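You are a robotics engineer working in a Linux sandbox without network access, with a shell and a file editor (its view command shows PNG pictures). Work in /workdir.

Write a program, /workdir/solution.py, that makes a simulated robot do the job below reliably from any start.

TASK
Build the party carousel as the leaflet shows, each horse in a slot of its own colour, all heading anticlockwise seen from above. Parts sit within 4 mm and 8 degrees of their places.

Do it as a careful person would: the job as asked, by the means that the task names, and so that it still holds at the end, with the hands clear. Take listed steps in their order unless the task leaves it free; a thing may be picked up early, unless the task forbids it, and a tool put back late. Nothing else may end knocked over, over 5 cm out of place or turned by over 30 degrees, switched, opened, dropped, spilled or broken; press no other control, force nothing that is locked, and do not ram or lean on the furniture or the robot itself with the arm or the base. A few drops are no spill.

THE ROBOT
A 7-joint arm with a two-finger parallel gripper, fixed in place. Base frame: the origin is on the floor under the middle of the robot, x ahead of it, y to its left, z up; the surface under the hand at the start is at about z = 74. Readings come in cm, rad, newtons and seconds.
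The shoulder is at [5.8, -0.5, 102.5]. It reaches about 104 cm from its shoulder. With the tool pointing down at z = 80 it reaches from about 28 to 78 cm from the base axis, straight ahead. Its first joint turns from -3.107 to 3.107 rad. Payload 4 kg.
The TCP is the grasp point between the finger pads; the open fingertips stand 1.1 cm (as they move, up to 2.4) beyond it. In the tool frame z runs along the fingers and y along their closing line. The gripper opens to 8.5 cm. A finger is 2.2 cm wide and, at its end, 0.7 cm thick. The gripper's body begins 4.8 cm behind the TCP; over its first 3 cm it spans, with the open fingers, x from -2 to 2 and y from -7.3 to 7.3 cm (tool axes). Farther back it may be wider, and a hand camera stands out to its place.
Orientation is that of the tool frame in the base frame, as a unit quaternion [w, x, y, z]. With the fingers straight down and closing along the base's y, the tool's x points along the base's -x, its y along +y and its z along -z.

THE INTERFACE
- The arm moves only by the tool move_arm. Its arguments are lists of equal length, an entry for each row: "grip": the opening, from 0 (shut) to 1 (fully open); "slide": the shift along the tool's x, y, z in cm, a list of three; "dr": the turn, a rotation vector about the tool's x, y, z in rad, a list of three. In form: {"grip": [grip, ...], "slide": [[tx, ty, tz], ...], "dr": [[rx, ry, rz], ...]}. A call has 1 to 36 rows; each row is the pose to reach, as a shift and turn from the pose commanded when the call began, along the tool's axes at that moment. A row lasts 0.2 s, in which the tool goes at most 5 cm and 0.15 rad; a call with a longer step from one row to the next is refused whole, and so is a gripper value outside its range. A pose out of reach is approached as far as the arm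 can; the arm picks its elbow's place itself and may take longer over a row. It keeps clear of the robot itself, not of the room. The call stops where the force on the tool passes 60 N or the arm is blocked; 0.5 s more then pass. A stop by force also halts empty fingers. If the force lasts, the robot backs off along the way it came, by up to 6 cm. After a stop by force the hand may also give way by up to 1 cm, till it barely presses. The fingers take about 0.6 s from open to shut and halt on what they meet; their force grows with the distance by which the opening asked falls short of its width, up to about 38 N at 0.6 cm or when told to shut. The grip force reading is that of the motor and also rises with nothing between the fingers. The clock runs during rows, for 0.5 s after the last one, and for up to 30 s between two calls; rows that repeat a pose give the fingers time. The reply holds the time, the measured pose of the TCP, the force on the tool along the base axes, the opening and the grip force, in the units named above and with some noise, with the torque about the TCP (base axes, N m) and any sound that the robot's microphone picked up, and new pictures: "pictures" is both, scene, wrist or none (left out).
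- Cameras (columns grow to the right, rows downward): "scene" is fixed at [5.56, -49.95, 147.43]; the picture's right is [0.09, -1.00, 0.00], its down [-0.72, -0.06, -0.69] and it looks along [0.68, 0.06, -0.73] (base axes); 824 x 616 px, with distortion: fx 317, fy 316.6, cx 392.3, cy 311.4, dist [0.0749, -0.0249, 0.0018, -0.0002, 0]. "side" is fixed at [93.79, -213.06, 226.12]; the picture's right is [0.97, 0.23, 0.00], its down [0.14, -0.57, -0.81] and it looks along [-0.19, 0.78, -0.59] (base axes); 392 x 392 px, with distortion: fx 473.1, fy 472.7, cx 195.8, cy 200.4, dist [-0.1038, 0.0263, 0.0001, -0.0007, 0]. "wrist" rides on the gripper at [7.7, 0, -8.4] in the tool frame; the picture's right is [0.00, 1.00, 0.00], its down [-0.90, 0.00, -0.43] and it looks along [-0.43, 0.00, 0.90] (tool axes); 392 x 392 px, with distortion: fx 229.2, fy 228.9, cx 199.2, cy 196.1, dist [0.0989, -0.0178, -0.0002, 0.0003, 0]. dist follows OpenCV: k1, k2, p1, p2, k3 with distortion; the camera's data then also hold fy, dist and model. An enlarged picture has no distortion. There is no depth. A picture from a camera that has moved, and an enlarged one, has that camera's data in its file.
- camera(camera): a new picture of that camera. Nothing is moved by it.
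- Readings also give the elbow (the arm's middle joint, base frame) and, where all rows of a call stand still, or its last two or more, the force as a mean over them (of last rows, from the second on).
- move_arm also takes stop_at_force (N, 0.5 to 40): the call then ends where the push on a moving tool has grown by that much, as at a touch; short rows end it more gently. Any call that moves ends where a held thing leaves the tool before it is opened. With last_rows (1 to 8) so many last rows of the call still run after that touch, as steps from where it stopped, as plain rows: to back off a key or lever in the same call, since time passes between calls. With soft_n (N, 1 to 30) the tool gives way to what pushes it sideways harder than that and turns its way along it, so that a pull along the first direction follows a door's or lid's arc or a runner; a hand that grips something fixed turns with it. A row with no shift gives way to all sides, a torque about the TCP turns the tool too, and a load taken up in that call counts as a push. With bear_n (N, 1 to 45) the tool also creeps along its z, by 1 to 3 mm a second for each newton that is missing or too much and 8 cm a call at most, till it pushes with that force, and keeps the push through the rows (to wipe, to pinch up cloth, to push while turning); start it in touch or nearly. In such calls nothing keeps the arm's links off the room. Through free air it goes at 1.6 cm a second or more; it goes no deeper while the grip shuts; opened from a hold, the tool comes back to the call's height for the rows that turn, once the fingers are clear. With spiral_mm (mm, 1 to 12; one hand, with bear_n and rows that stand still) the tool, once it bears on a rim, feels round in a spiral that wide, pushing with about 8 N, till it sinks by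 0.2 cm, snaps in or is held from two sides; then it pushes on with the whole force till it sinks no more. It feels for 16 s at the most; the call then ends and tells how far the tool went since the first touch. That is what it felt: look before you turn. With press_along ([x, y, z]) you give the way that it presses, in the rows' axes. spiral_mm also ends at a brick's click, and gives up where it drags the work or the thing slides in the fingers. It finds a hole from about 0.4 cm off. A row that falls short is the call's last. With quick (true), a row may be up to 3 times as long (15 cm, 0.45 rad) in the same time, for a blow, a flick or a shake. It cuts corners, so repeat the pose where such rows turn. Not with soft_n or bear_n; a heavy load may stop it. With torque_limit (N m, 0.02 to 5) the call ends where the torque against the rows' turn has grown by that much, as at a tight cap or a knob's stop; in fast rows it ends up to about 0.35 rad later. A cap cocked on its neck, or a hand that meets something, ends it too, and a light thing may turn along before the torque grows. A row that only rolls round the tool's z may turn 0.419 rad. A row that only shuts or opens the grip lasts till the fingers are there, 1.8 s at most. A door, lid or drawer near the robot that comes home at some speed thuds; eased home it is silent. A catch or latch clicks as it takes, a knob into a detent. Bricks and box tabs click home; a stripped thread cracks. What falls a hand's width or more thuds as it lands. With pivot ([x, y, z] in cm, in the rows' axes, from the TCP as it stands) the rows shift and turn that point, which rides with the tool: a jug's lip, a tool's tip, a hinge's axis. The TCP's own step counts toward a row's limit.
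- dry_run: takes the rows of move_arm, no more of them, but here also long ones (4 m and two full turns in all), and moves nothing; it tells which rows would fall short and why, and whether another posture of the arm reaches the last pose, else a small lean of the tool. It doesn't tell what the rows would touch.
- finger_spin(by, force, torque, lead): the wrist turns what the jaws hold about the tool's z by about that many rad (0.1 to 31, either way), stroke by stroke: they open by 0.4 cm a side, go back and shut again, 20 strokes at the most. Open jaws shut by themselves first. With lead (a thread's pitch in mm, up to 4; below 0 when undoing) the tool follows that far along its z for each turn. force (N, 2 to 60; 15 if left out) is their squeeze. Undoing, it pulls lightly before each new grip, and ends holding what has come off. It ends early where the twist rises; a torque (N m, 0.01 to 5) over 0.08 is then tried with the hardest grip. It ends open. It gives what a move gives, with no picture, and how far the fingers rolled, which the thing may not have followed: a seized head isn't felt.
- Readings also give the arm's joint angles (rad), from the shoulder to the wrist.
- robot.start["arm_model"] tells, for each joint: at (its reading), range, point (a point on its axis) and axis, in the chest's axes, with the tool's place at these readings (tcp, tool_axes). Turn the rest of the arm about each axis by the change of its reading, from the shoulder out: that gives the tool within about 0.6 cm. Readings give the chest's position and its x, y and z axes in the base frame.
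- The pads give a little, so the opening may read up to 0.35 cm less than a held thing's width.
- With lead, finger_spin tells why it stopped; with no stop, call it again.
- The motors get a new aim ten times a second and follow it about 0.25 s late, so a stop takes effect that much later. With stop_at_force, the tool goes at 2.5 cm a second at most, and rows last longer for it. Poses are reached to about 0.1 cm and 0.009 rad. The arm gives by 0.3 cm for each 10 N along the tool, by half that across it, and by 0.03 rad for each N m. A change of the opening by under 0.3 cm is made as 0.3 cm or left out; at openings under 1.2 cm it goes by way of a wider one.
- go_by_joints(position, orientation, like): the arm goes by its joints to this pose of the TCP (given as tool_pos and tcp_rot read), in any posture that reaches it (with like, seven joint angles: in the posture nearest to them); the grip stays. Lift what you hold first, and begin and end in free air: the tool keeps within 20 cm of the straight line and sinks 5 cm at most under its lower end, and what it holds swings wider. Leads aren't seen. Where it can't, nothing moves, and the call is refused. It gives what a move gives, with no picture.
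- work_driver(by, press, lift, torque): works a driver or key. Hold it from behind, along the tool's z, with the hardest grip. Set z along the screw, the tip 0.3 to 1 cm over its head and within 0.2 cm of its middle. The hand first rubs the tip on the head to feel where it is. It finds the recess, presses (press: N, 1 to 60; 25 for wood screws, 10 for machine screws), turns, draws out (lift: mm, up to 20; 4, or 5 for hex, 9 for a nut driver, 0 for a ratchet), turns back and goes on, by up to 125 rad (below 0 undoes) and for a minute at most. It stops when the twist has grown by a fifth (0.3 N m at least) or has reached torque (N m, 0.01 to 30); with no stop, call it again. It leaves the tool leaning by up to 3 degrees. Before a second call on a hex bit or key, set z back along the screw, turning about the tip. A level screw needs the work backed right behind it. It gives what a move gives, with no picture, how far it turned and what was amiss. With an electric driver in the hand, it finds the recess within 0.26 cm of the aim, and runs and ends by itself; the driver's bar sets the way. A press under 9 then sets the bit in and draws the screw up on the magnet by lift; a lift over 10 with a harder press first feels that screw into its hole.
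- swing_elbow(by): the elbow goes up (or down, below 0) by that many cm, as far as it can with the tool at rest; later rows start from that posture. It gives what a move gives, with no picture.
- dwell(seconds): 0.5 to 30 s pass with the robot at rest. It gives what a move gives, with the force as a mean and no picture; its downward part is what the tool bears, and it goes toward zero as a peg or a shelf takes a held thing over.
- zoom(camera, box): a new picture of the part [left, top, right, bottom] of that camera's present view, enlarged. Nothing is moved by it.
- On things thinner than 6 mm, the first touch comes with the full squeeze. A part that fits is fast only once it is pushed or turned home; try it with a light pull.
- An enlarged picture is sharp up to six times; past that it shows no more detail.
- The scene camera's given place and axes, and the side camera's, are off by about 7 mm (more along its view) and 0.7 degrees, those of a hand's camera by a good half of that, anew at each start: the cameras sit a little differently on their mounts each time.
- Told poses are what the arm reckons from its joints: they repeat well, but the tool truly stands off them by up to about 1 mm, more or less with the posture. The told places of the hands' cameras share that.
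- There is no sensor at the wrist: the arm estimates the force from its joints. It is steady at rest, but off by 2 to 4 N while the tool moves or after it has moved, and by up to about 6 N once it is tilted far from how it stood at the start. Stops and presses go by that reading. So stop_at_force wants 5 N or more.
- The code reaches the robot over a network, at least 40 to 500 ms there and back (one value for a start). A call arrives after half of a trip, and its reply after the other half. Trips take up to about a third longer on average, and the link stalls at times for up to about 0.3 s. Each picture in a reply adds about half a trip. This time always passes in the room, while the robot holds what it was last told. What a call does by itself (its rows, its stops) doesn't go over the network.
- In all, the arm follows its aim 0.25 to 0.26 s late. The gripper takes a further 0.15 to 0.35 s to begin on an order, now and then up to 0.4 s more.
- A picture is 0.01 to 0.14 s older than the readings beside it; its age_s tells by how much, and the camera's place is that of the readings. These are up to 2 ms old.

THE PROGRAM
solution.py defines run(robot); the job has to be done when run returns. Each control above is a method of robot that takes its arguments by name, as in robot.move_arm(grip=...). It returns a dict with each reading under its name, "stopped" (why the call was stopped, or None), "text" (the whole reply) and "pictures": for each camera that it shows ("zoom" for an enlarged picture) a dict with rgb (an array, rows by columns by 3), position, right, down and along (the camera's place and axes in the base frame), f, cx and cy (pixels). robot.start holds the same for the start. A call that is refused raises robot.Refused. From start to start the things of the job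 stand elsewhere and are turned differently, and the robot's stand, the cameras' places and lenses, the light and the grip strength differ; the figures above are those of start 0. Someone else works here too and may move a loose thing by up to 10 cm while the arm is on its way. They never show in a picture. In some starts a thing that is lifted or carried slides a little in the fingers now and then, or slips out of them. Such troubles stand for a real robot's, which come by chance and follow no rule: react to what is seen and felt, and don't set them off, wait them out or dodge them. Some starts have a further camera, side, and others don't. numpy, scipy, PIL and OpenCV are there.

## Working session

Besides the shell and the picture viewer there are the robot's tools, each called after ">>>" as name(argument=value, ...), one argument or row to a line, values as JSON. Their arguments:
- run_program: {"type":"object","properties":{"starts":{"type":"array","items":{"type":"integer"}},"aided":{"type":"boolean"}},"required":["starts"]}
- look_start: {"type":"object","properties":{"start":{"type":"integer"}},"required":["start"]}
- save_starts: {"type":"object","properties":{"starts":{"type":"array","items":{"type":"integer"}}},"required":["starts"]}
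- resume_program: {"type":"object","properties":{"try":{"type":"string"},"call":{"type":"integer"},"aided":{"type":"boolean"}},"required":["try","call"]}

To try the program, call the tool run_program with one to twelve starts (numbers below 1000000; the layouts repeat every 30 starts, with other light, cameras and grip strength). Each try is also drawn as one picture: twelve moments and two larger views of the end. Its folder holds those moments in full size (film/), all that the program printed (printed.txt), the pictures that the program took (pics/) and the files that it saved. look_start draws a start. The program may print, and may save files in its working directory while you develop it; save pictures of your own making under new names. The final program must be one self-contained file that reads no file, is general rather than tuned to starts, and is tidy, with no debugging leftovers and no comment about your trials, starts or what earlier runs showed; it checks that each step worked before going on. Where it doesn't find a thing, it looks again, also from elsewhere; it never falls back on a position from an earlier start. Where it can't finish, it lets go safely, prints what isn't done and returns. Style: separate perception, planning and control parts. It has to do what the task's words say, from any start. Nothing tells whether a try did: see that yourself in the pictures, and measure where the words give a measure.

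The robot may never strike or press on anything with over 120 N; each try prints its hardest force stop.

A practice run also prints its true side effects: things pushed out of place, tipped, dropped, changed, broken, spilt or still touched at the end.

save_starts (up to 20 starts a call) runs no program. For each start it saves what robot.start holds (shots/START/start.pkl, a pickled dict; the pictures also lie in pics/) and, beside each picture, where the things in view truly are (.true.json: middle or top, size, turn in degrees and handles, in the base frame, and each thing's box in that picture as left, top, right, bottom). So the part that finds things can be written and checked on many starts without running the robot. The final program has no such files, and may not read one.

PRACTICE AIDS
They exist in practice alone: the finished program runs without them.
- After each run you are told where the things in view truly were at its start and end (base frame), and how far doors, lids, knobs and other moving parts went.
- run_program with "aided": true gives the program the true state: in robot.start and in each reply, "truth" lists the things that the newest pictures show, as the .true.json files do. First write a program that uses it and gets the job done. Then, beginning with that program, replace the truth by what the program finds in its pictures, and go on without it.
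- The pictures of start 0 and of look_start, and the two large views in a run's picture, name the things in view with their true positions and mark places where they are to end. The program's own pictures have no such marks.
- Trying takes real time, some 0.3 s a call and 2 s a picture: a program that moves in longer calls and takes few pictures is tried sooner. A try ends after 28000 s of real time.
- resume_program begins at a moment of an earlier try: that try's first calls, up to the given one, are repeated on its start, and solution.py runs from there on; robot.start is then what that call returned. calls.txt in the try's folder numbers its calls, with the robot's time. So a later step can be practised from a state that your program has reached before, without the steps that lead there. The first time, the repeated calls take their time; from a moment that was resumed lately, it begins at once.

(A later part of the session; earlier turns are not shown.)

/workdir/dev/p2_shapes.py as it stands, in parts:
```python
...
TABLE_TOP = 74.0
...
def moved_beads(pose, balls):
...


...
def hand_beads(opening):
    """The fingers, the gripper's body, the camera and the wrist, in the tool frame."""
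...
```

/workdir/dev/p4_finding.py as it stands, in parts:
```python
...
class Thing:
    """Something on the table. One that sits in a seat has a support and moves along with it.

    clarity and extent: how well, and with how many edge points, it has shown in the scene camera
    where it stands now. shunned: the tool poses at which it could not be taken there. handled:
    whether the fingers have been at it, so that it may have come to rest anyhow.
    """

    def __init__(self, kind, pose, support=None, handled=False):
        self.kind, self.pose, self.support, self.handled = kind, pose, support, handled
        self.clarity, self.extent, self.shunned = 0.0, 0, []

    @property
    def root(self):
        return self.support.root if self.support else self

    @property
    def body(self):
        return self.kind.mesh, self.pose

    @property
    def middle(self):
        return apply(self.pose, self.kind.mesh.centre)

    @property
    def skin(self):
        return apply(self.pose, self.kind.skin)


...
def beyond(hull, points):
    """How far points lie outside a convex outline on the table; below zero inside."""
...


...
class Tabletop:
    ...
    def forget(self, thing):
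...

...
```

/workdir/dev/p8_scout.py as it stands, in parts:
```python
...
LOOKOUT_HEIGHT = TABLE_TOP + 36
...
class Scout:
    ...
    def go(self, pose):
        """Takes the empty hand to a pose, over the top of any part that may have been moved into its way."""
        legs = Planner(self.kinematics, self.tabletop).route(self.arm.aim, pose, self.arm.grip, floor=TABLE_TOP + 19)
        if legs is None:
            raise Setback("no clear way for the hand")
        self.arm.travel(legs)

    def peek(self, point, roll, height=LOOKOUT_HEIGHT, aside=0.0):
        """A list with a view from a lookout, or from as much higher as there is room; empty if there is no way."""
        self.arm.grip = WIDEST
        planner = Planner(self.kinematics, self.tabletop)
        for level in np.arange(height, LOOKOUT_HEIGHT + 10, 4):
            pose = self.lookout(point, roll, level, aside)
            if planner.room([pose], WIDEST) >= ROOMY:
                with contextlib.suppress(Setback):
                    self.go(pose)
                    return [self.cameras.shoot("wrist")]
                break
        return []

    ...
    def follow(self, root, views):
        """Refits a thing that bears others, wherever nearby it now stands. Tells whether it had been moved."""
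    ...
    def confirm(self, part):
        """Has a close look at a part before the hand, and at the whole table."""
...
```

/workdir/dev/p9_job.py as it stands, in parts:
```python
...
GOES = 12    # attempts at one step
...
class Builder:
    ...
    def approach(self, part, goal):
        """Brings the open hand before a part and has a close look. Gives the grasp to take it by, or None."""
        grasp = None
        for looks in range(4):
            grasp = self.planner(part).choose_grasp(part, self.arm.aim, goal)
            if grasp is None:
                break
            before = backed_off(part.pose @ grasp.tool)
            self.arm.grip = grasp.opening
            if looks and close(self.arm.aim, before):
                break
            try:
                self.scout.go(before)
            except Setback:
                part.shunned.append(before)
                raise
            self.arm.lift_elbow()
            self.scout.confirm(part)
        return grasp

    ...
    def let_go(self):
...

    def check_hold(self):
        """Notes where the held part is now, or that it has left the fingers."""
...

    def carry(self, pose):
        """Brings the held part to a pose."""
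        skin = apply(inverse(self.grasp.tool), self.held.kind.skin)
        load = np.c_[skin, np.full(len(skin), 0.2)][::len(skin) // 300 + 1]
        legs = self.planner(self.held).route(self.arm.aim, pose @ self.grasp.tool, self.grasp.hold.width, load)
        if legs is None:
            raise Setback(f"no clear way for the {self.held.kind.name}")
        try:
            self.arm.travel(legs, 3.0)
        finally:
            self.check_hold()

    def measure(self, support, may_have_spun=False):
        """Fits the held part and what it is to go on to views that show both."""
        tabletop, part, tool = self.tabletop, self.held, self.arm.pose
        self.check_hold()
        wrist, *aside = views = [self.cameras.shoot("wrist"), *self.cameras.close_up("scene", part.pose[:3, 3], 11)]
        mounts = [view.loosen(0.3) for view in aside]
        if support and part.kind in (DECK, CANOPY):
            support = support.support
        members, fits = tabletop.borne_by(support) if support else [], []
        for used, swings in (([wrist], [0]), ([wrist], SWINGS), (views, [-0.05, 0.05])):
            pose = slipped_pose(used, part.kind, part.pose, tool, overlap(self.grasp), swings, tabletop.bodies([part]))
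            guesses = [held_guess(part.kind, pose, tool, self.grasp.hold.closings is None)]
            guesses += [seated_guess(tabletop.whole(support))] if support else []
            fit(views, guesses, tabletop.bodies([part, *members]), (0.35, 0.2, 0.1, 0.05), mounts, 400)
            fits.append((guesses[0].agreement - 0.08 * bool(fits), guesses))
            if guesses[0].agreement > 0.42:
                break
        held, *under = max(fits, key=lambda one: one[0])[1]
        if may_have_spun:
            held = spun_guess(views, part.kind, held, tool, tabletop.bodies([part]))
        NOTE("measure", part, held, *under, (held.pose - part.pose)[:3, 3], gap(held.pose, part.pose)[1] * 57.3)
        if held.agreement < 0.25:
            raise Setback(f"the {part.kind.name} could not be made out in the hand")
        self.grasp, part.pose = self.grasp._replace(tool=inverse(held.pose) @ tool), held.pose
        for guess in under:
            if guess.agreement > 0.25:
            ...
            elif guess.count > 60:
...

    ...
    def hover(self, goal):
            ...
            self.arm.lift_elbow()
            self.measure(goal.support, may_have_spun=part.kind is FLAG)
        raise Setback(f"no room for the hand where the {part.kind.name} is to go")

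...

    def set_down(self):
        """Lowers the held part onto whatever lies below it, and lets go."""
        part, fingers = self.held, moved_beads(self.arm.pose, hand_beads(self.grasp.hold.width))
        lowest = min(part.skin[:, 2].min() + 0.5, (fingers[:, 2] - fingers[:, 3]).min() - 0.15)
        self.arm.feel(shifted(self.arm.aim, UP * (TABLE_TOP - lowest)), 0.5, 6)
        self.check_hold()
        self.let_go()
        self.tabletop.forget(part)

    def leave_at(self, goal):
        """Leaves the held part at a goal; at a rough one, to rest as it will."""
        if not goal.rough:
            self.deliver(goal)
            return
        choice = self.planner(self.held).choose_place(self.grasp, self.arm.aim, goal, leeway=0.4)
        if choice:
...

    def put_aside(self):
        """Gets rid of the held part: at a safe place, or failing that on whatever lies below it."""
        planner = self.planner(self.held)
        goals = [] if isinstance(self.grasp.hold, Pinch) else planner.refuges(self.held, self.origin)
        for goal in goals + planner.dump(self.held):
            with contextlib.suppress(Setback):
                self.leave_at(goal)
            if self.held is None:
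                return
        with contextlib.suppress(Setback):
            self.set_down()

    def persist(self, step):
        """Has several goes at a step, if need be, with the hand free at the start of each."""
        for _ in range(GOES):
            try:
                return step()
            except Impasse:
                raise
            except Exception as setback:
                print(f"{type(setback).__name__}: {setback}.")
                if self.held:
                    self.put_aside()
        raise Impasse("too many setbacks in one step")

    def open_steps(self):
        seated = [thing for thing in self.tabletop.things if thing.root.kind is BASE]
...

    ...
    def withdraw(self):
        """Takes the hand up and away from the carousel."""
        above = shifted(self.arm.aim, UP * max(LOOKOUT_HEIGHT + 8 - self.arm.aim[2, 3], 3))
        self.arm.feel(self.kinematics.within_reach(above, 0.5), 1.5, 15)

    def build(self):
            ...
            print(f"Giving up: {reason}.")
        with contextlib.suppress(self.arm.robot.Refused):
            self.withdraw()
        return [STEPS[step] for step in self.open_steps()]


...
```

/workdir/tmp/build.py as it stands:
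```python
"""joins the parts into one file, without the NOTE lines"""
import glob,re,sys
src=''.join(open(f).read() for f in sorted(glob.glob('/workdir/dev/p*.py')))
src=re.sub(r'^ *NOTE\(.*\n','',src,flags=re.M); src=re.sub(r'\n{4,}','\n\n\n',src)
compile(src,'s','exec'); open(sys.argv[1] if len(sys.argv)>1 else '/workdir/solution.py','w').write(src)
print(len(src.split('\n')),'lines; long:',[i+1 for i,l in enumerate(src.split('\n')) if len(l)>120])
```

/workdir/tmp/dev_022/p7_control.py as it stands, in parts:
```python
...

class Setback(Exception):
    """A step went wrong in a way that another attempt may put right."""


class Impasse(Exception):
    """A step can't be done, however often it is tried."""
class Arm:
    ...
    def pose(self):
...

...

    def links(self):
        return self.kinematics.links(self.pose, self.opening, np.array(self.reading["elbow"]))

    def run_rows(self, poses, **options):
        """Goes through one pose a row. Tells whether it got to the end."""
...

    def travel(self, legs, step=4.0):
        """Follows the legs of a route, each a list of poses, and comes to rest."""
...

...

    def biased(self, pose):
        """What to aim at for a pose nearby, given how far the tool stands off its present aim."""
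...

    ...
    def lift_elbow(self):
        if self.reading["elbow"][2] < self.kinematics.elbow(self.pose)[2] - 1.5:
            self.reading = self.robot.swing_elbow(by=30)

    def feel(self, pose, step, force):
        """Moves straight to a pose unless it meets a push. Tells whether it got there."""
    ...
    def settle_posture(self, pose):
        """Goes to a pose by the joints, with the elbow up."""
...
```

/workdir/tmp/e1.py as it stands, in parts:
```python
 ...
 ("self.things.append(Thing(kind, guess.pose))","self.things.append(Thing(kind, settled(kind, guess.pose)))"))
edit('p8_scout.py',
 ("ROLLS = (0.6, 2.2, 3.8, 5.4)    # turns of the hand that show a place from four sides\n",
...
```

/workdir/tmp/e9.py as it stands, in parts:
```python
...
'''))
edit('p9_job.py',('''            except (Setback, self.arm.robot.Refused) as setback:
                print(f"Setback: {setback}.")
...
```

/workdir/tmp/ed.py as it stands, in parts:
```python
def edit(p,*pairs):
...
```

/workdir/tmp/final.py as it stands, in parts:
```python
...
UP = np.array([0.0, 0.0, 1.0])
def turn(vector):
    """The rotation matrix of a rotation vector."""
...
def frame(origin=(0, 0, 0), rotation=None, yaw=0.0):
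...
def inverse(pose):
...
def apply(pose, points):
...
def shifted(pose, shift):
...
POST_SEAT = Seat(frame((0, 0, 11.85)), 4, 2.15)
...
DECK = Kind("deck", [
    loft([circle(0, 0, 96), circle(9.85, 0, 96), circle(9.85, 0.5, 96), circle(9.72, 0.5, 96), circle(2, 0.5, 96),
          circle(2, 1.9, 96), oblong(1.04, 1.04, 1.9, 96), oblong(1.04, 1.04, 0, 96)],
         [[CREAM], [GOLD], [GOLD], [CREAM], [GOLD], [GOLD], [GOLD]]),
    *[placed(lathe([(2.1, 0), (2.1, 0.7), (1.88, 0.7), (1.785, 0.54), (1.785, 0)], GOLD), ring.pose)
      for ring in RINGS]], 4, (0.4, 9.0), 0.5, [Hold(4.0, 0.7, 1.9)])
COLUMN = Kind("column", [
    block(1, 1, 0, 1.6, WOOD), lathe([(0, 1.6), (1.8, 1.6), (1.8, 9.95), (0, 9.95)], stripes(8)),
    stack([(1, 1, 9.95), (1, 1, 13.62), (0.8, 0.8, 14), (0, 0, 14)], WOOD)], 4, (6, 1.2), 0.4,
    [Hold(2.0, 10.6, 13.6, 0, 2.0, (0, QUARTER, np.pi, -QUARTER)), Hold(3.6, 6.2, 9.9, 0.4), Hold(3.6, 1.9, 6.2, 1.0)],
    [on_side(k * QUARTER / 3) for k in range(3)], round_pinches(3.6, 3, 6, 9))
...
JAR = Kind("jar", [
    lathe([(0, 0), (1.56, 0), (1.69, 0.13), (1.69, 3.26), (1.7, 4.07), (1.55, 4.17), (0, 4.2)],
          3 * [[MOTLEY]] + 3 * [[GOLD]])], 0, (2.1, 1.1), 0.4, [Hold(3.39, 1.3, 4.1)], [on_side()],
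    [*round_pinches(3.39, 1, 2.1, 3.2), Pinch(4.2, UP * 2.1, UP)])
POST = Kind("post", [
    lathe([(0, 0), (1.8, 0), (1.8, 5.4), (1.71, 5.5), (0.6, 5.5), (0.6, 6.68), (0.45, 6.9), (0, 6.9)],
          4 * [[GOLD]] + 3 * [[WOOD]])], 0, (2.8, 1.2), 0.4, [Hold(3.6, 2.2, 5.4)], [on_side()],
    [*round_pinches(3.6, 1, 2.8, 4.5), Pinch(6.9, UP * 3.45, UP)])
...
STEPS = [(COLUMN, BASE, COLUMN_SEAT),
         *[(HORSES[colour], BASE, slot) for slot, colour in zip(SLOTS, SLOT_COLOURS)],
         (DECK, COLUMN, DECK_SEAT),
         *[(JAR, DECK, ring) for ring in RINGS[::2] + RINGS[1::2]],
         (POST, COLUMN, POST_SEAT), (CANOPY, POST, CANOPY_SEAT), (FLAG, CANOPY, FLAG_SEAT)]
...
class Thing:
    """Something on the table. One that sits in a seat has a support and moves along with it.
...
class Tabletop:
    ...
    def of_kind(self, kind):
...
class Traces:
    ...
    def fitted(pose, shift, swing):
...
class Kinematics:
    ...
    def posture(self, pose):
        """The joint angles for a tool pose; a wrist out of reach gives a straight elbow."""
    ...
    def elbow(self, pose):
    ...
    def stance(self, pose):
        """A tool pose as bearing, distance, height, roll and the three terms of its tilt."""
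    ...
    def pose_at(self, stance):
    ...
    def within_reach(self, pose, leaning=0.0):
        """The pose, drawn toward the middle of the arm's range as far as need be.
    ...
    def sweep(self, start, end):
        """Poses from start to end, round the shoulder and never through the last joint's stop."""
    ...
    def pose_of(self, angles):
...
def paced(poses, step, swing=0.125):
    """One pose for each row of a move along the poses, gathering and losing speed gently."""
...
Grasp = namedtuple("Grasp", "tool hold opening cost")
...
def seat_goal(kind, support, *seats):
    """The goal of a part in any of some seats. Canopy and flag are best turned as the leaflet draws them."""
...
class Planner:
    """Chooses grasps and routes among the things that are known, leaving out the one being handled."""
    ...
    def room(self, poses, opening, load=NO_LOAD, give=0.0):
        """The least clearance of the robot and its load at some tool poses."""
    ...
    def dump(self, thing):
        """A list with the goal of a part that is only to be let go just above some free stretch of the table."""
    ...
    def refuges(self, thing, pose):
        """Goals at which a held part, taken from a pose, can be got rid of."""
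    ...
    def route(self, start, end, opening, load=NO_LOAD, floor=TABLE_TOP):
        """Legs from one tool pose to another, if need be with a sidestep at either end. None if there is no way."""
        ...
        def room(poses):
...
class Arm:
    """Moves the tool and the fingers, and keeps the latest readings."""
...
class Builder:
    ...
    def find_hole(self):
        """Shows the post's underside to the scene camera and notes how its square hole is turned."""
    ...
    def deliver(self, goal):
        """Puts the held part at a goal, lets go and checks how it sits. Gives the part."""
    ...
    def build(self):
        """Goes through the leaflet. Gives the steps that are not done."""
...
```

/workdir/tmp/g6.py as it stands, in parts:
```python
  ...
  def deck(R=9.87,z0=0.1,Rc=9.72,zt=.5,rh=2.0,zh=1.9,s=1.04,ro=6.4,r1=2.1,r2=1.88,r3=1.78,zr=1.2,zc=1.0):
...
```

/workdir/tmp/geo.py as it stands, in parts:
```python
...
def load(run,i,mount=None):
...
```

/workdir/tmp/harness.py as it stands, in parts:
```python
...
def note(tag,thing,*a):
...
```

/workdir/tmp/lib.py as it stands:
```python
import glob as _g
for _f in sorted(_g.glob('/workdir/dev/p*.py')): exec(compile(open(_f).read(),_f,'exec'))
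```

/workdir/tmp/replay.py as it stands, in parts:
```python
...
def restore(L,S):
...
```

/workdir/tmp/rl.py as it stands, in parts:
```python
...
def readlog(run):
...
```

```bash
cd /workdir && cp -r dev tmp/dev_036 && python3 - <<'E'
import sys; sys.path.insert(0,'tmp')
from ed import edit
edit('p7_control.py',
('''class Setback(Exception):''','''HAVEN_HEIGHT = TABLE_TOP + 44    # where the hand and its load are above everything


class Setback(Exception):'''),
('''    def links(self):
''','''    @property
    def twisted(self):
        """Whether the arm has slid into another posture than the one that ways are planned for."""
        return np.abs(self.reading["joint angles"] - self.kinematics.posture(self.pose)).max() > 1.5

    def links(self):
'''),
(('''    def travel(self, legs, step=4.0):''','''    def biased('''),'''    def follow(self, legs, step=4.0):
        """Follows the legs of a route, each a list of poses, and comes to rest. Tells whether it got to the end."""
        rows = [row for leg in legs for row in paced(leg, step)]
        return self.run_rows(rows + rows[-1:])

    def travel(self, legs, step=4.0):
        if not self.follow(legs, step):
            raise Setback("the arm did not get where it was sent")

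    def move(self, pose, step=2.5):
        self.travel([[self.aim, pose]], step)

    def go(self, pose, router, step=4.0):
        """Goes to a pose by the way that a router plans, and keeps to the posture that it is planned for."""
        for _ in range(2):
            if self.twisted:
                self.unwind(router)
            legs = router(self.aim, pose)
            if legs is None:
                raise Setback("no clear way for the hand")
            arrived = self.follow(legs, step)
            if self.reading["stopped"]:
                break
            self.lift_elbow()
            if arrived:
                return
        raise Setback("the arm did not get where it was sent")

    def unwind(self, router):
        """Rises into free air without rolling the hand, and there turns the joints back to the planned posture."""
        self.lift_elbow()
        bearing, _, _, roll = self.kinematics.stance(self.aim)[:4]
        haven = self.kinematics.pose_at(np.array([bearing / 2, 40, HAVEN_HEIGHT, np.clip(roll, 0.6, 5.6), 0, 0, 0]))
        legs = router(self.aim, haven)
        if legs:
            self.follow(legs, 3.0)
        if self.twisted and self.pose[2, 3] > HAVEN_HEIGHT - 5:
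            with contextlib.suppress(self.robot.Refused):
                self.settle_posture(haven)

'''),
('''        if self.reading["elbow"][2] < self.kinematics.elbow(self.pose)[2] - 1.5:
            self.reading = self.robot.swing_elbow(by=30)
''','''        sag = self.kinematics.elbow(self.pose)[2] - self.reading["elbow"][2]
        if sag > 1.5:
            self.reading = self.robot.swing_elbow(by=max(float(sag), 30))
'''))
edit('p8_scout.py',
('''        legs = Planner(self.kinematics, self.tabletop).route(self.arm.aim, pose, self.arm.grip, floor=TABLE_TOP + 19)
        if legs is None:
            raise Setback("no clear way for the hand")
        self.arm.travel(legs)
''','''        planner = Planner(self.kinematics, self.tabletop)
        self.arm.go(pose, functools.partial(planner.route, opening=self.arm.grip, floor=TABLE_TOP + 19))
'''))
edit('p9_job.py',
('''            self.arm.lift_elbow()
            self.scout.confirm(part)''','''            self.scout.confirm(part)'''),
('''            self.arm.lift_elbow()
            self.measure(''','''            self.measure('''),
(('''    def carry(self, pose):''','''    def measure('''),'''    def load(self):
        """The held part as balls in the tool frame."""
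        skin = apply(inverse(self.grasp.tool), self.held.kind.skin)
        return np.c_[skin, np.full(len(skin), 0.2)][::len(skin) // 300 + 1]

    def carry(self, pose):
        """Brings the held part to a pose."""
        router = functools.partial(self.planner(self.held).route, opening=self.grasp.hold.width, load=self.load())
        try:
            self.arm.go(pose @ self.grasp.tool, router, 3.0)
        finally:
            self.check_hold()

'''),
(('''    def set_down(self):''','''    def leave_at('''),'''    def set_down(self):
        """Lowers the held part onto whatever lies below it on the table, and lets go only once it is down."""
        part, width = self.held, self.grasp.hold.width
        for force in (6, 9, 12) if beyond(self.tabletop.edge, part.middle[None])[0] < 0 else ():
            fingers = moved_beads(self.arm.pose, hand_beads(width))
            lowest = min(part.skin[:, 2].min() + 0.5, (fingers[:, 2] - fingers[:, 3]).min() - 0.15)
            self.arm.feel(shifted(self.arm.aim, UP * (TABLE_TOP - lowest)), 0.5, force)
            self.check_hold()
            if self.planner(part).room([self.arm.pose], width, self.load(), give=np.inf) < 1.5:
                self.let_go()
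                self.tabletop.forget(part)
                return
        raise Setback(f"the {part.kind.name} could not be set down")

'''),
(('''    def put_aside(self):''','''    def open_steps('''),'''    def put_aside(self):
        """Gets rid of any held part: at a safe place, or failing that on whatever lies below it."""
        if self.held is None:
            return
        planner = self.planner(self.held)
        goals = [] if isinstance(self.grasp.hold, Pinch) else planner.refuges(self.held, self.origin)
        for goal in goals + planner.dump(self.held):
            with contextlib.suppress(Setback):
                self.leave_at(goal)
            if self.held is None:
                return
        self.set_down()

    def persist(self, step):
        """Has several goes at a step, if need be, with the hand free at the start of each."""
        for _ in range(GOES):
            try:
                self.put_aside()
                return step()
            except Impasse:
                raise
            except Exception as setback:
                print(f"{type(setback).__name__}: {setback}.")
        raise Impasse("too many setbacks in one step")

'''),
('''max(LOOKOUT_HEIGHT + 8 - self.arm.aim[2, 3], 3)''','''max(HAVEN_HEIGHT - self.arm.aim[2, 3], 3)'''),
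('''        with contextlib.suppress(self.arm.robot.Refused):
            self.withdraw()
''','''        for closing in (self.put_aside, self.withdraw):
            with contextlib.suppress(Setback, self.arm.robot.Refused):
                closing()
'''))
E
ls runs/041_start382/*.pkl; grep -n "def beyond" -A4 dev/*.py; grep -n "^STEPS" -A8 dev/p2_shapes.py; grep -n "^POST" -A8 dev/p2_shapes.py; grep -n "class Thing" -A32 dev/p4_finding.py; grep "post\|seated jar" runs/041_start382/notes.txt | cut -c1-200
```

```text
runs/041_start382/log.pkl
runs/041_start382/state_155_setback.pkl
runs/041_start382/state_198_setback.pkl
runs/041_start382/state_223_setback.pkl
runs/041_start382/state_280_setback.pkl
dev/p4_finding.py:84:def beyond(hull, points):
dev/p4_finding.py-85-    """How far points lie outside a convex outline on the table; below zero inside."""
dev/p4_finding.py-86-    return (points[:, :2] @ hull.equations[:, :2].T + hull.equations[:, 2]).max(1)
dev/p4_finding.py-87-
dev/p4_finding.py-88-
143:STEPS = [(COLUMN, BASE, COLUMN_SEAT),
144-         *[(HORSES[colour], BASE, slot) for slot, colour in zip(SLOTS, SLOT_COLOURS)],
145-         (DECK, COLUMN, DECK_SEAT),
146-         *[(JAR, DECK, ring) for ring in RINGS[::2] + RINGS[1::2]],
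147-         (POST, COLUMN, POST_SEAT), (CANOPY, POST, CANOPY_SEAT), (FLAG, CANOPY, FLAG_SEAT)]
148-
149-WIDEST = 8.5
150-
151-
68:POST_SEAT = Seat(frame((0, 0, 11.85)), 4, 2.15)
69-CANOPY_SEAT = Seat(frame((0, 0, 4.25)), 0, 1.5)
70-FLAG_SEAT = Seat(frame((0, 0, 3.2)), 0, 1.2)
71-
72-BASE = Kind("base", [
73-    lathe([(10.52, 1.0), (10.52, 1.2), (10.5, 1.57), (10.33, 1.8), (0, 1.8)], [[GOLD]] + 3 * [[CREAM]], 96),
74-    socket((1.84, 1.84), (1.04, 1.04), 1.8, 3.5, GOLD),
75-    *[placed(socket((1.243, 0.835), (0.74, 0.335), 0, 1.19, colour), slot.pose)
76-      for slot, colour in zip(SLOTS, SLOT_COLOURS)]], 2, (1.7, 9.5), 0.7)
--
114:POST = Kind("post", [
115-    lathe([(0, 0), (1.8, 0), (1.8, 5.4), (1.71, 5.5), (0.6, 5.5), (0.6, 6.68), (0.45, 6.9), (0, 6.9)],
116-          4 * [[GOLD]] + 3 * [[WOOD]])], 0, (2.8, 1.2), 0.4, [Hold(3.6, 2.2, 5.4)], [on_side()],
117-    [*round_pinches(3.6, 1, 2.8, 4.5), Pinch(6.9, UP * 3.45, UP)])
118-
119-CANOPY = Kind("canopy", [
120-    lathe([(0, 0), (6.9, 0), (6.9, 0.58), (1.6, 2.93)], stripes(16), 64),
121-    lathe([(1.6, 2.93), (1.6, 4.39), (0.78, 4.39), (0.635, 4.17), (0.635, 3), (0, 3)], GOLD, 64)],
122-    8, (0.5, 6.0), 0.5, [Hold(3.2, 3.1, 4.39)])
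7:class Thing:
8-    """Something on the table. One that sits in a seat has a support and moves along with it.
9-
10-    clarity and extent: how well, and with how many edge points, it has shown in the scene camera
11-    where it stands now. shunned: the tool poses at which it could not be taken there. handled:
12-    whether the fingers have been at it, so that it may have come to rest anyhow.
13-    """
14-
15-    def __init__(self, kind, pose, support=None, handled=False):
16-        self.kind, self.pose, self.support, self.handled = kind, pose, support, handled
17-        self.clarity, self.extent, self.shunned = 0.0, 0, []
18-
19-    @property
20-    def root(self):
21-        return self.support.root if self.support else self
22-
23-    @property
24-    def body(self):
25-        return self.kind.mesh, self.pose
26-
27-    @property
28-    def middle(self):
29-        return apply(self.pose, self.kind.mesh.centre)
30-
31-    @property
32-    def skin(self):
33-        return apply(self.pose, self.kind.skin)
34-
35-
36-def best_views(views, point, count):
37-    """The views that show a point, the finest first."""
38-    showing = [view for view in views if view.shows(view.project(point), 8) and not view.blocked(point[None])[0]]
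39-    return sorted(showing, key=lambda view: view.pixel_size(point))[:count]
#323 t560 c75 seated jar <0.89 n324 [-0.07 -0.14  0.03 -0.02 -0.04  0.  ]> <0.49 n225 [-0.04 -0.12 -0.    0.    0.   -0.03]> [-0.01 -0.04  0.03][ 0. -0.  0.]
#343 t592 c77 seated jar <0.85 n303 [-0.03  0.08 -0.11 -0.28 -0.08  0.  ]> <0.59 n230 [ 0.   -0.01  0.01  0.    0.   -0.02]> [-0.08  0.04 -0.12][-0.1 -0.3  0. ]
#364 t623 c79 seated jar <0.92 n354 [ 0.02  0.03 -0.15 -0.41  0.05  0.  ]> <0.61 n233 [ 0.02 -0.    0.    0.    0.    0.29]> [-0.03  0.06 -0.15][-0.4 -0.2 -0.3]
#388 t658 c81 seated jar <0.90 n349 [ 0.03  0.01 -0.02 -0.57  0.38  0.  ]> <0.65 n202 [ 0.01  0.05  0.    0.    0.   -0.3 ]> [ 0.02  0.01 -0.02][-0.6 -0.3  0.3]
#390 t665 c81 inspect post <0.77 n189 [ 0.24 -0.25  0.    0.    0.    0.  ]> 0.00
#393 t667 c82 last post <0.67 n228 [ 0.02  0.03 -0.    0.    0.    0.  ]>
#395 t673 c82 grip post 3.55 [93.47 13.82 74.  ][0. 0. 0.] [92.94 13.82 78.72][170.5  -0.   57.9]
#398 t682 c82 hole post <0.95 n159 [ 0.    0.01 -0.01  0.44  0.31  0.88]> 37.45 0.57
#402 t689 c86 measure post <0.59 n321 [ 0.01 -0.01 -0.06  0.02 -0.14 -0.  ]> <0.58 n294 [-0.11  0.11  0.01  0.    0.    0.06]> [-0.04  0.01  0.04] 0.70
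#405 t694 c87 measure post <0.66 n338 [ 0.02  0.02 -0.01  0.13 -0.24  0.  ]> <0.61 n280 [ 0.03 -0.01 -0.    0.    0.    0.11]> [ 0.06  0.03 -0.03] 0.28
#410 t700 c87 before post [54.85 18.55 87.73][  0.    0.  135.7] [54.8  18.57 90.23][ -0.1  -0.2 135.3]
#411 t704 c87 after post [54.85 18.55 87.73][  0.    0.  135.7] [54.84 18.58 87.76][ -0.   -0.3 135.4]
#415 t708 c87 seated post <0.65 n224 [ 0.01 -0.07  0.01  0.15 -0.03  0.  ]> <0.63 n181 [-0.03 -0.03  0.01  0.    0.   -0.12]> [-0.06  0.    0.  ][-0.1 -0.1  0.1]
```

```bash
cd /workdir && cat > tmp/t382.py <<'E'
"""practice only: goes on from the moments of the failed try at which the wrist is flipped"""
import harness,lib
from replay import *
def going_on(direct):
    def main(robot):
        L=readlog('041_start382'); S=pickle.load(open('/workdir/runs/041_start382/state_280_setback.pkl','rb')); B=restore(L,S); W=B.tabletop
        B.arm.robot=B.cameras.robot=robot; B.arm.reading=robot.start; B.arm.aim=B.arm.pose; B.arm.grip=0.0
        B.fitted={k:W.things[i] for k,i in S['fitted'].items() if i is not None}
        W.things=[t for t in W.things if t.kind not in (JAR,POST)]; deck=W.of_kind(DECK)[0]; W.lost=[]
        for k,(kind,_,seat) in enumerate(STEPS):
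            if kind is JAR: B.fitted[k]=Thing(JAR,deck.pose@seat.pose,deck); W.things.append(B.fitted[k])
        rest=frame((67.05,0.72,77.8),turn([0,np.pi/2,0])); tool=frame((72.43,0.74,79.36),np.diag([1.0,-1,-1]))
        B.grasp=B.first_grasp=Grasp(inverse(rest)@tool,POST.holds[0],5.4,0); B.origin=shifted(rest,-2*UP)
        B.held=Thing(POST,B.arm.pose@inverse(B.grasp.tool),handled=True); W.things.append(B.held)
        B.scout.survey=lambda:None
        if direct:
            goal=seat_goal(POST,W.of_kind(COLUMN)[0],POST_SEAT)
            try:
                B.find_hole(); part=B.deliver(goal); part.support=goal.support; B.fitted[12]=part
            except Setback as e: print('direct:',e)
        print(B.build())
    return main
_u=Arm.unwind
def unwind(s,router):
    harness.note('unwind',None,np.array(s.reading['joint angles']),s.pose); _u(s,router); harness.note('unwound',None,np.array(s.reading['joint angles']),s.pose,s.twisted)
Arm.unwind=unwind
E
cat > solution.py <<'E'
import sys; sys.path.insert(0,'/workdir/tmp')
import harness,t382
def run(robot): harness.go(robot,t382.going_on(robot.start['t']<575))
E
python3 tmp/build.py tmp/final.py
```

```text
2404 lines; long: []
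```

>>> resume_program(
  try="036_start382",
  call=352,
)

```text
start 382: the program ran to its end; ended at 597 s after 11 calls; force stops 0; side effects: carousel post is still touched; picture: runs/044_start382/film.png
truly, at the start (base frame, cm): carousel base middle [54.9, 18.4, 75.8], turned -45.0 degrees; pink horse middle [34.1, 38.2, 79.6], turned -45.0 degrees; blue horse middle [23.2, 39.9, 79.6], turned -45.0 degrees; green horse middle [36.1, 27.3, 79.6], turned -45.0 degrees; pink horse middle [40.5, 31.8, 79.6], turned -45.0 degrees; blue horse middle [27.7, 44.5, 79.6], turned -45.0 degrees; green horse middle [29.6, 33.6, 79.6], turned -45.0 degrees; striped column middle [64.0, 35.8, 81.0], turned -58.0 degrees; carousel deck middle [72.0, -3.9, 74.9], turned -166.0 degrees; favour jar middle [35.2, 56.5, 76.1], turned -37.0 degrees; favour jar middle [38.7, 63.5, 76.1], turned -26.0 degrees; favour jar middle [16.4, 45.2, 76.1], turned -1.0 degrees; favour jar middle [43.8, 55.1, 76.1], turned 158.0 degrees; upper post middle [93.4, 13.9, 77.4], turned 38.0 degrees; striped canopy middle [48.8, 42.3, 76.2], turned -28.0 degrees; carousel flag middle [72.3, 29.7, 77.0], turned 14.0 degrees
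truly, at the end (base frame, cm): carousel base middle [54.9, 18.4, 75.8], turned -45.0 degrees; pink horse middle [60.0, 13.4, 80.4], turned 45.0 degrees; blue horse middle [47.8, 16.5, 80.4], turned -75.0 degrees; green horse middle [53.1, 11.2, 80.4], turned -15.0 degrees; blue horse middle [62.1, 20.3, 80.4], turned 105.0 degrees; striped column middle [54.9, 18.4, 82.8], turned -45.0 degrees; carousel deck middle [54.9, 18.4, 86.8], turned -135.0 degrees; favour jar middle [54.9, 12.0, 88.4], turned -80.0 degrees; favour jar middle [61.4, 18.4, 88.4], turned -71.0 degrees; favour jar middle [54.9, 24.7, 88.4], turned -45.0 degrees; favour jar middle [48.6, 18.3, 88.4], turned 175.0 degrees; upper post middle [54.7, 13.7, 115.6], turned 38.0 degrees; striped canopy middle [48.8, 42.3, 76.2], turned -28.0 degrees; carousel flag middle [72.3, 29.7, 77.0], turned 14.0 degrees
l, router, 3.0)
    ~~~~~~~~~~~^^^^^^^^^^^^^^^^^^^^^^^^^^^^^^^^^^^^^
  File "/workdir/dev/p7_control.py", line 86, in go
    self.lift_elbow()
    ~~~~~~~~~~~~~~~^^
  File "/workdir/dev/p7_control.py", line 120, in lift_elbow
    self.reading = self.robot.swing_elbow(by=max(float(sag), 30))
                   ~~~~~~~~~~~~~~~~~~~~~~^^^^^^^^^^^^^^^^^^^^^^^^
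  File "/workdir/tmp/harness.py", line 12, in call
    r=getattr(s._r,name)(**kw); s.n+=1
           ~~~~~~~~~~~~^^
Refused: 51.094705522783514 is not a number from -40 to 40
```

>>> resume_program(
  try="036_start382",
  call=355,
)

```text
start 382: the program ran to its end; ended at 592 s after 14 calls; force stops 0; side effects: carousel post is still touched; picture: runs/045_start382/film.png
truly, at the start (base frame, cm): carousel base middle [54.9, 18.4, 75.8], turned -45.0 degrees; pink horse middle [34.1, 38.2, 79.6], turned -45.0 degrees; blue horse middle [23.2, 39.9, 79.6], turned -45.0 degrees; green horse middle [36.1, 27.3, 79.6], turned -45.0 degrees; pink horse middle [40.5, 31.8, 79.6], turned -45.0 degrees; blue horse middle [27.7, 44.5, 79.6], turned -45.0 degrees; green horse middle [29.6, 33.6, 79.6], turned -45.0 degrees; striped column middle [64.0, 35.8, 81.0], turned -58.0 degrees; carousel deck middle [72.0, -3.9, 74.9], turned -166.0 degrees; favour jar middle [35.2, 56.5, 76.1], turned -37.0 degrees; favour jar middle [38.7, 63.5, 76.1], turned -26.0 degrees; favour jar middle [16.4, 45.2, 76.1], turned -1.0 degrees; favour jar middle [43.8, 55.1, 76.1], turned 158.0 degrees; upper post middle [93.4, 13.9, 77.4], turned 38.0 degrees; striped canopy middle [48.8, 42.3, 76.2], turned -28.0 degrees; carousel flag middle [72.3, 29.7, 77.0], turned 14.0 degrees
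truly, at the end (base frame, cm): carousel base middle [54.9, 18.4, 75.8], turned -45.0 degrees; pink horse middle [60.0, 13.4, 80.4], turned 45.0 degrees; blue horse middle [47.8, 16.5, 80.4], turned -75.0 degrees; green horse middle [53.1, 11.2, 80.4], turned -15.0 degrees; blue horse middle [62.1, 20.3, 80.4], turned 105.0 degrees; striped column middle [54.9, 18.4, 82.8], turned -45.0 degrees; carousel deck middle [54.9, 18.4, 86.8], turned -135.0 degrees; favour jar middle [54.9, 12.0, 88.4], turned -80.0 degrees; favour jar middle [61.4, 18.4, 88.4], turned -71.0 degrees; favour jar middle [54.9, 24.7, 88.4], turned -45.0 degrees; favour jar middle [48.6, 18.3, 88.4], turned 175.0 degrees; upper post middle [53.7, 11.4, 116.0], turned 35.0 degrees; striped canopy middle [48.8, 42.3, 76.2], turned -28.0 degrees; carousel flag middle [72.3, 29.7, 77.0], turned 14.0 degrees
Refused: 55.17268555253531 is not a number from -40 to 40.
Refused: 55.17268555253531 is not a number from -40 to 40.
Refused: 55.17268555253531 is not a number from -40 to 40.
Refused: 55.17268555253531 is not a number from -40 to 40.
Refused: 55.17268555253531 is not a number from -40 to 40.
Refused: 55.17268555253531 is not a number from -40 to 40.
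Refused: 55.17268555253531 is not a number from -40 to 40.
Refused: 55.17268555253531 is not a number from -40 to 40.
Refused: 55.17268555253531 is not a number from -40 to 40.
Refused: 55.17268555253531 is not a number from -40 to 40.
Refused: 55.17268555253531 is not a number from -40 to 40.
Refused: 55.17268555253531 is not a number from -40 to 40.
Giving up: too many setbacks in one step.
[(<lib.Kind object at 0x7f6d5d7be580>, <lib.Kind object at 0x7f6d5d1f4910>, Seat(pose=array([[ 1.  ,  0.  ,  0.  ,  0.  ],
       [ 0.  ,  1.  ,  0.  ,  0.  ],
       [ 0.  ,  0.  ,  1.  , 11.85],
       [ 0.  ,  0.  ,  0.  ,  1.  ]]), turns=4, depth=2.15)), (<lib.Kind object at 0x7f6d5d7ff850>, <lib.Kind object at 0x7f6d5d7be580>, Seat(pose=array([[1.  , 0.  , 0.  , 0.  ],
       [0.  , 1.  , 0.  , 0.  ],
       [0.  , 0.  , 1.  , 4.25],
       [0.  , 0.  , 0.  , 1.  ]]), turns=0, depth=1.5)), (<lib.Kind object at 0x7f6d5d7ffa50>, <lib.Kind object at 0x7f6d5d7ff850>, Seat(pose=array([[1. , 0. , 0. , 0. ],
       [0. , 1. , 0. , 0. ],
       [0. , 0. , 1. , 3.2],
       [0. , 0. , 0. , 1. ]]), turns=0, depth=1.2))]
```

```bash
cd /workdir && cp tmp/fallback_036.py solution.py; for r in runs/044* runs/045*; do echo $r; grep -v "inspect\|before\|after\|last\|canopy\|flag" $r/notes.txt | sed 's/  */ /g' | cut -c1-170; done
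```

```text
runs/044_start382
#0 t572 c2 unwind [ 0.24 1.14 0.67 0.89 2.51 -1.28 -2.86] [72.43 0.74 79.36][-179.9 -0. -0.2]
#2 t580 c2 unwound [ 0.75 0.32 1.12 1.2 2.85 -1.79 -2.86] [ 46.14 0.28 118.02][179.9 -0.7 -0.2] True
#5 t586 c2 hole post <1.00 n175 [ 0. 0. -0. 2.45 0.02 0.07]> -10.03 0.56
#5 t586 c2 unwind [ 1.29 0.37 1.62 1.71 3.05 -1.36 -1.25] [ 40.53 -4.93 107.98][118.4 118.2 -17.9]
#7 t590 c2 unwound [ 0.78 0.44 1.47 1.2 2.68 -1.86 -0.96] [ 46.1 -2.88 118.07][-122.9 -131.4 -0.2] True
 File "/workdir/tmp/harness.py", line 31, in go
 try: (main or lib.run)(ROBOT)
 ~~~~~~~~~~~~~~~~~^^^^^^^
 File "/workdir/tmp/t382.py", line 19, in main
 B.find_hole(); part=B.deliver(goal); part.support=goal.support; B.fitted[12]=part
 ~~~~~~~~~^^^^^^
 File "/workdir/dev/p9_job.py", line 233, in deliver
 part, option = self.held, self.hover(goal)
 ~~~~~~~~~~^^^^^^
 File "/workdir/dev/p9_job.py", line 208, in hover
 self.carry(over)
 ~~~~~~~~~~^^^^^^
 File "/workdir/dev/p9_job.py", line 149, in carry
 self.arm.go(pose @ self.grasp.tool, router, 3.0)
 ~~~~~~~~~~~^^^^^^^^^^^^^^^^^^^^^^^^^^^^^^^^^^^^^
 File "/workdir/dev/p7_control.py", line 86, in go
 self.lift_elbow()
 ~~~~~~~~~~~~~~~^^
 File "/workdir/dev/p7_control.py", line 120, in lift_elbow
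 self.reading = self.robot.swing_elbow(by=max(float(sag), 30))
 ~~~~~~~~~~~~~~~~~~~~~~^^^^^^^^^^^^^^^^^^^^^^^^
 File "/workdir/tmp/harness.py", line 12, in call
 r=getattr(s._r,name)(**kw); s.n+=1
 ~~~~~~~~~~~~^^
Refused: 51.094705522783514 is not a number from -40 to 40

runs/045_start382
#0 t585 c1 unwind [ 1.04 2.11 3.06 1.84 1.81 -1.67 -3.06] [ 53.27 12.9 107.95][105.8 -26. 81.5]
#0 t585 c1 PRINT Refused: 55.17268555253531 is not a number from -40 to 40.
#0 t585 c1 unwind [ 1.04 2.11 3.06 1.84 1.81 -1.67 -3.06] [ 53.27 12.9 107.95][105.8 -26. 81.5]
#0 t585 c1 PRINT Refused: 55.17268555253531 is not a number from -40 to 40.
#0 t585 c2 unwind [ 1.04 2.11 3.06 1.84 1.81 -1.67 -3.06] [ 53.27 12.9 107.95][105.8 -26. 81.5]
#0 t585 c2 PRINT Refused: 55.17268555253531 is not a number from -40 to 40.
#0 t585 c2 unwind [ 1.04 2.11 3.06 1.84 1.81 -1.67 -3.06] [ 53.27 12.9 107.95][105.8 -26. 81.5]
#0 t585 c2 PRINT Refused: 55.17268555253531 is not a number from -40 to 40.
#0 t585 c2 unwind [ 1.04 2.11 3.06 1.84 1.81 -1.67 -3.06] [ 53.27 12.9 107.95][105.8 -26. 81.5]
#0 t585 c2 PRINT Refused: 55.17268555253531 is not a number from -40 to 40.
#0 t585 c2 unwind [ 1.04 2.11 3.06 1.84 1.81 -1.67 -3.06] [ 53.27 12.9 107.95][105.8 -26. 81.5]
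#0 t585 c2 PRINT Refused: 55.17268555253531 is not a number from -40 to 40.
#0 t585 c2 unwind [ 1.04 2.11 3.06 1.84 1.81 -1.67 -3.06] [ 53.27 12.9 107.95][105.8 -26. 81.5]
#0 t585 c2 PRINT Refused: 55.17268555253531 is not a number from -40 to 40.
#0 t585 c2 unwind [ 1.04 2.11 3.06 1.84 1.81 -1.67 -3.06] [ 53.27 12.9 107.95][105.8 -26. 81.5]
#0 t585 c2 PRINT Refused: 55.17268555253531 is not a number from -40 to 40.
#0 t585 c2 unwind [ 1.04 2.11 3.06 1.84 1.81 -1.67 -3.06] [ 53.27 12.9 107.95][105.8 -26. 81.5]
#0 t585 c2 PRINT Refused: 55.17268555253531 is not a number from -40 to 40.
#0 t585 c2 unwind [ 1.04 2.11 3.06 1.84 1.81 -1.67 -3.06] [ 53.27 12.9 107.95][105.8 -26. 81.5]
#0 t585 c2 PRINT Refused: 55.17268555253531 is not a number from -40 to 40.
#0 t585 c2 unwind [ 1.04 2.11 3.06 1.84 1.81 -1.67 -3.06] [ 53.27 12.9 107.95][105.8 -26. 81.5]
#0 t585 c2 PRINT Refused: 55.17268555253531 is not a number from -40 to 40.
#0 t585 c2 unwind [ 1.04 2.11 3.06 1.84 1.81 -1.67 -3.06] [ 53.27 12.9 107.95][105.8 -26. 81.5]
#0 t585 c2 PRINT Refused: 55.17268555253531 is not a number from -40 to 40.
#0 t585 c2 PRINT Giving up: too many setbacks in one step.
#0 t585 c2 unwind [ 1.04 2.11 3.06 1.84 1.81 -1.67 -3.06] [ 53.27 12.9 107.95][105.8 -26. 81.5]
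```

```bash
cd /workdir && cat > solution.py <<'E'
import sys; sys.path.insert(0,'/workdir/tmp')
import harness,lib
from lib import *
def main(robot):
    A=Arm(robot); K=A.kinematics; A.grip=0.0
    def show(tag): print(tag,'t',A.reading['t'],np.array(A.reading['joint angles']),A.pose[:3,3],'elbow',A.reading['elbow'][2],A.twisted)
    def joints(tag,pose,like):
        q=np.roll(Rotation.from_matrix(pose[:3,:3]).as_quat(),1)
        try: A.reading=robot.go_by_joints(position=pose[:3,3].tolist(),orientation=q.tolist(),like=list(map(float,like))); A.aim=A.pose; show(tag)
        except robot.Refused as e: print(tag,'refused',e)
    roll=K.stance(A.aim)[3]; show('start'); print(K.shoulder,roll,K.posture(A.pose))
    haven=K.pose_at(np.array([0,40,118,roll,0,0,0]))
    up=K.within_reach(shifted(A.aim,UP*25))
    print(A.follow([K.sweep(A.aim,up),K.sweep(up,haven)],3)); show('haven')
    joints('same pose',haven,K.posture(haven))
    j7=K.posture(haven)[6]
    q1=np.array([0,0.25,0,1.5,0,0.3,j7]); q2=np.array([0,0.25,0,1.3,0,0.9,j7])
    joints('straight, by joints',K.pose_of(q1),q1)
    if A.twisted:
        joints('straight, same branch',K.pose_of(q1),A.reading['joint angles'])
        joints('bent',K.pose_of(q2),q2)
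    if A.twisted:
        joints('straight again',K.pose_of(q1),q1)
    joints('haven',haven,K.posture(haven))
def run(robot): harness.go(robot,main)
E
```

```text
(no output)
```

>>> resume_program(
  try="036_start382",
  call=352,
)

```text
start 382: the program ran to its end; ended at 582 s after 7 calls; force stops 0; side effects: carousel post is still touched; picture: runs/046_start382/film.png
truly, at the start (base frame, cm): carousel base middle [54.9, 18.4, 75.8], turned -45.0 degrees; pink horse middle [34.1, 38.2, 79.6], turned -45.0 degrees; blue horse middle [23.2, 39.9, 79.6], turned -45.0 degrees; green horse middle [36.1, 27.3, 79.6], turned -45.0 degrees; pink horse middle [40.5, 31.8, 79.6], turned -45.0 degrees; blue horse middle [27.7, 44.5, 79.6], turned -45.0 degrees; green horse middle [29.6, 33.6, 79.6], turned -45.0 degrees; striped column middle [64.0, 35.8, 81.0], turned -58.0 degrees; carousel deck middle [72.0, -3.9, 74.9], turned -166.0 degrees; favour jar middle [35.2, 56.5, 76.1], turned -37.0 degrees; favour jar middle [38.7, 63.5, 76.1], turned -26.0 degrees; favour jar middle [16.4, 45.2, 76.1], turned -1.0 degrees; favour jar middle [43.8, 55.1, 76.1], turned 158.0 degrees; upper post middle [93.4, 13.9, 77.4], turned 38.0 degrees; striped canopy middle [48.8, 42.3, 76.2], turned -28.0 degrees; carousel flag middle [72.3, 29.7, 77.0], turned 14.0 degrees
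truly, at the end (base frame, cm): carousel base middle [54.9, 18.4, 75.8], turned -45.0 degrees; pink horse middle [60.0, 13.4, 80.4], turned 45.0 degrees; blue horse middle [47.8, 16.5, 80.4], turned -75.0 degrees; green horse middle [53.1, 11.2, 80.4], turned -15.0 degrees; blue horse middle [62.1, 20.3, 80.4], turned 105.0 degrees; striped column middle [54.9, 18.4, 82.8], turned -45.0 degrees; carousel deck middle [54.9, 18.4, 86.8], turned -135.0 degrees; favour jar middle [54.9, 12.0, 88.4], turned -80.0 degrees; favour jar middle [61.4, 18.4, 88.4], turned -71.0 degrees; favour jar middle [54.9, 24.7, 88.4], turned -45.0 degrees; favour jar middle [48.6, 18.3, 88.4], turned 175.0 degrees; upper post middle [75.3, 0.1, 120.9], turned 83.0 degrees; striped canopy middle [48.8, 42.3, 76.2], turned -28.0 degrees; carousel flag middle [72.3, 29.7, 77.0], turned 14.0 degrees
start t 571.9 [ 0.24  1.14  0.67  0.89  2.51 -1.28 -2.86] [72.43  0.74 79.36] elbow 119.7 True
[  6.01   0.01 102.49] 3.1306044306336576 [ 0.01  1.09  0.    0.87 -0.    1.18 -0.01]
True
haven t 576.9 [ 0.82  0.39  1.34  1.2   2.75 -1.83 -2.75] [ 46.14   0.04 118.04] elbow 141.21 True
same pose refused it found no way there; nothing moved
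straight, by joints refused it found no way there; nothing moved
straight, same branch t 581.6 [ 0.75  0.35  1.07  1.53  2.14 -0.47 -2.36] [ 74.81   0.02 123.36] elbow 141.68 True
bent refused it found no way there; nothing moved
straight again refused it found no way there; nothing moved
haven refused it found no way there; nothing moved
```

```bash
cd /workdir && cp solution.py tmp/probe2.py; cp tmp/fallback_036.py solution.py; cat runs/046*/printed.txt
```

```text
start t 571.9 [ 0.24  1.14  0.67  0.89  2.51 -1.28 -2.86] [72.43  0.74 79.36] elbow 119.7 True
[  6.01   0.01 102.49] 3.1306044306336576 [ 0.01  1.09  0.    0.87 -0.    1.18 -0.01]
True
haven t 576.9 [ 0.82  0.39  1.34  1.2   2.75 -1.83 -2.75] [ 46.14   0.04 118.04] elbow 141.21 True
same pose refused it found no way there; nothing moved
straight, by joints refused it found no way there; nothing moved
straight, same branch t 581.6 [ 0.75  0.35  1.07  1.53  2.14 -0.47 -2.36] [ 74.81   0.02 123.36] elbow 141.68 True
bent refused it found no way there; nothing moved
straight again refused it found no way there; nothing moved
haven refused it found no way there; nothing moved
```

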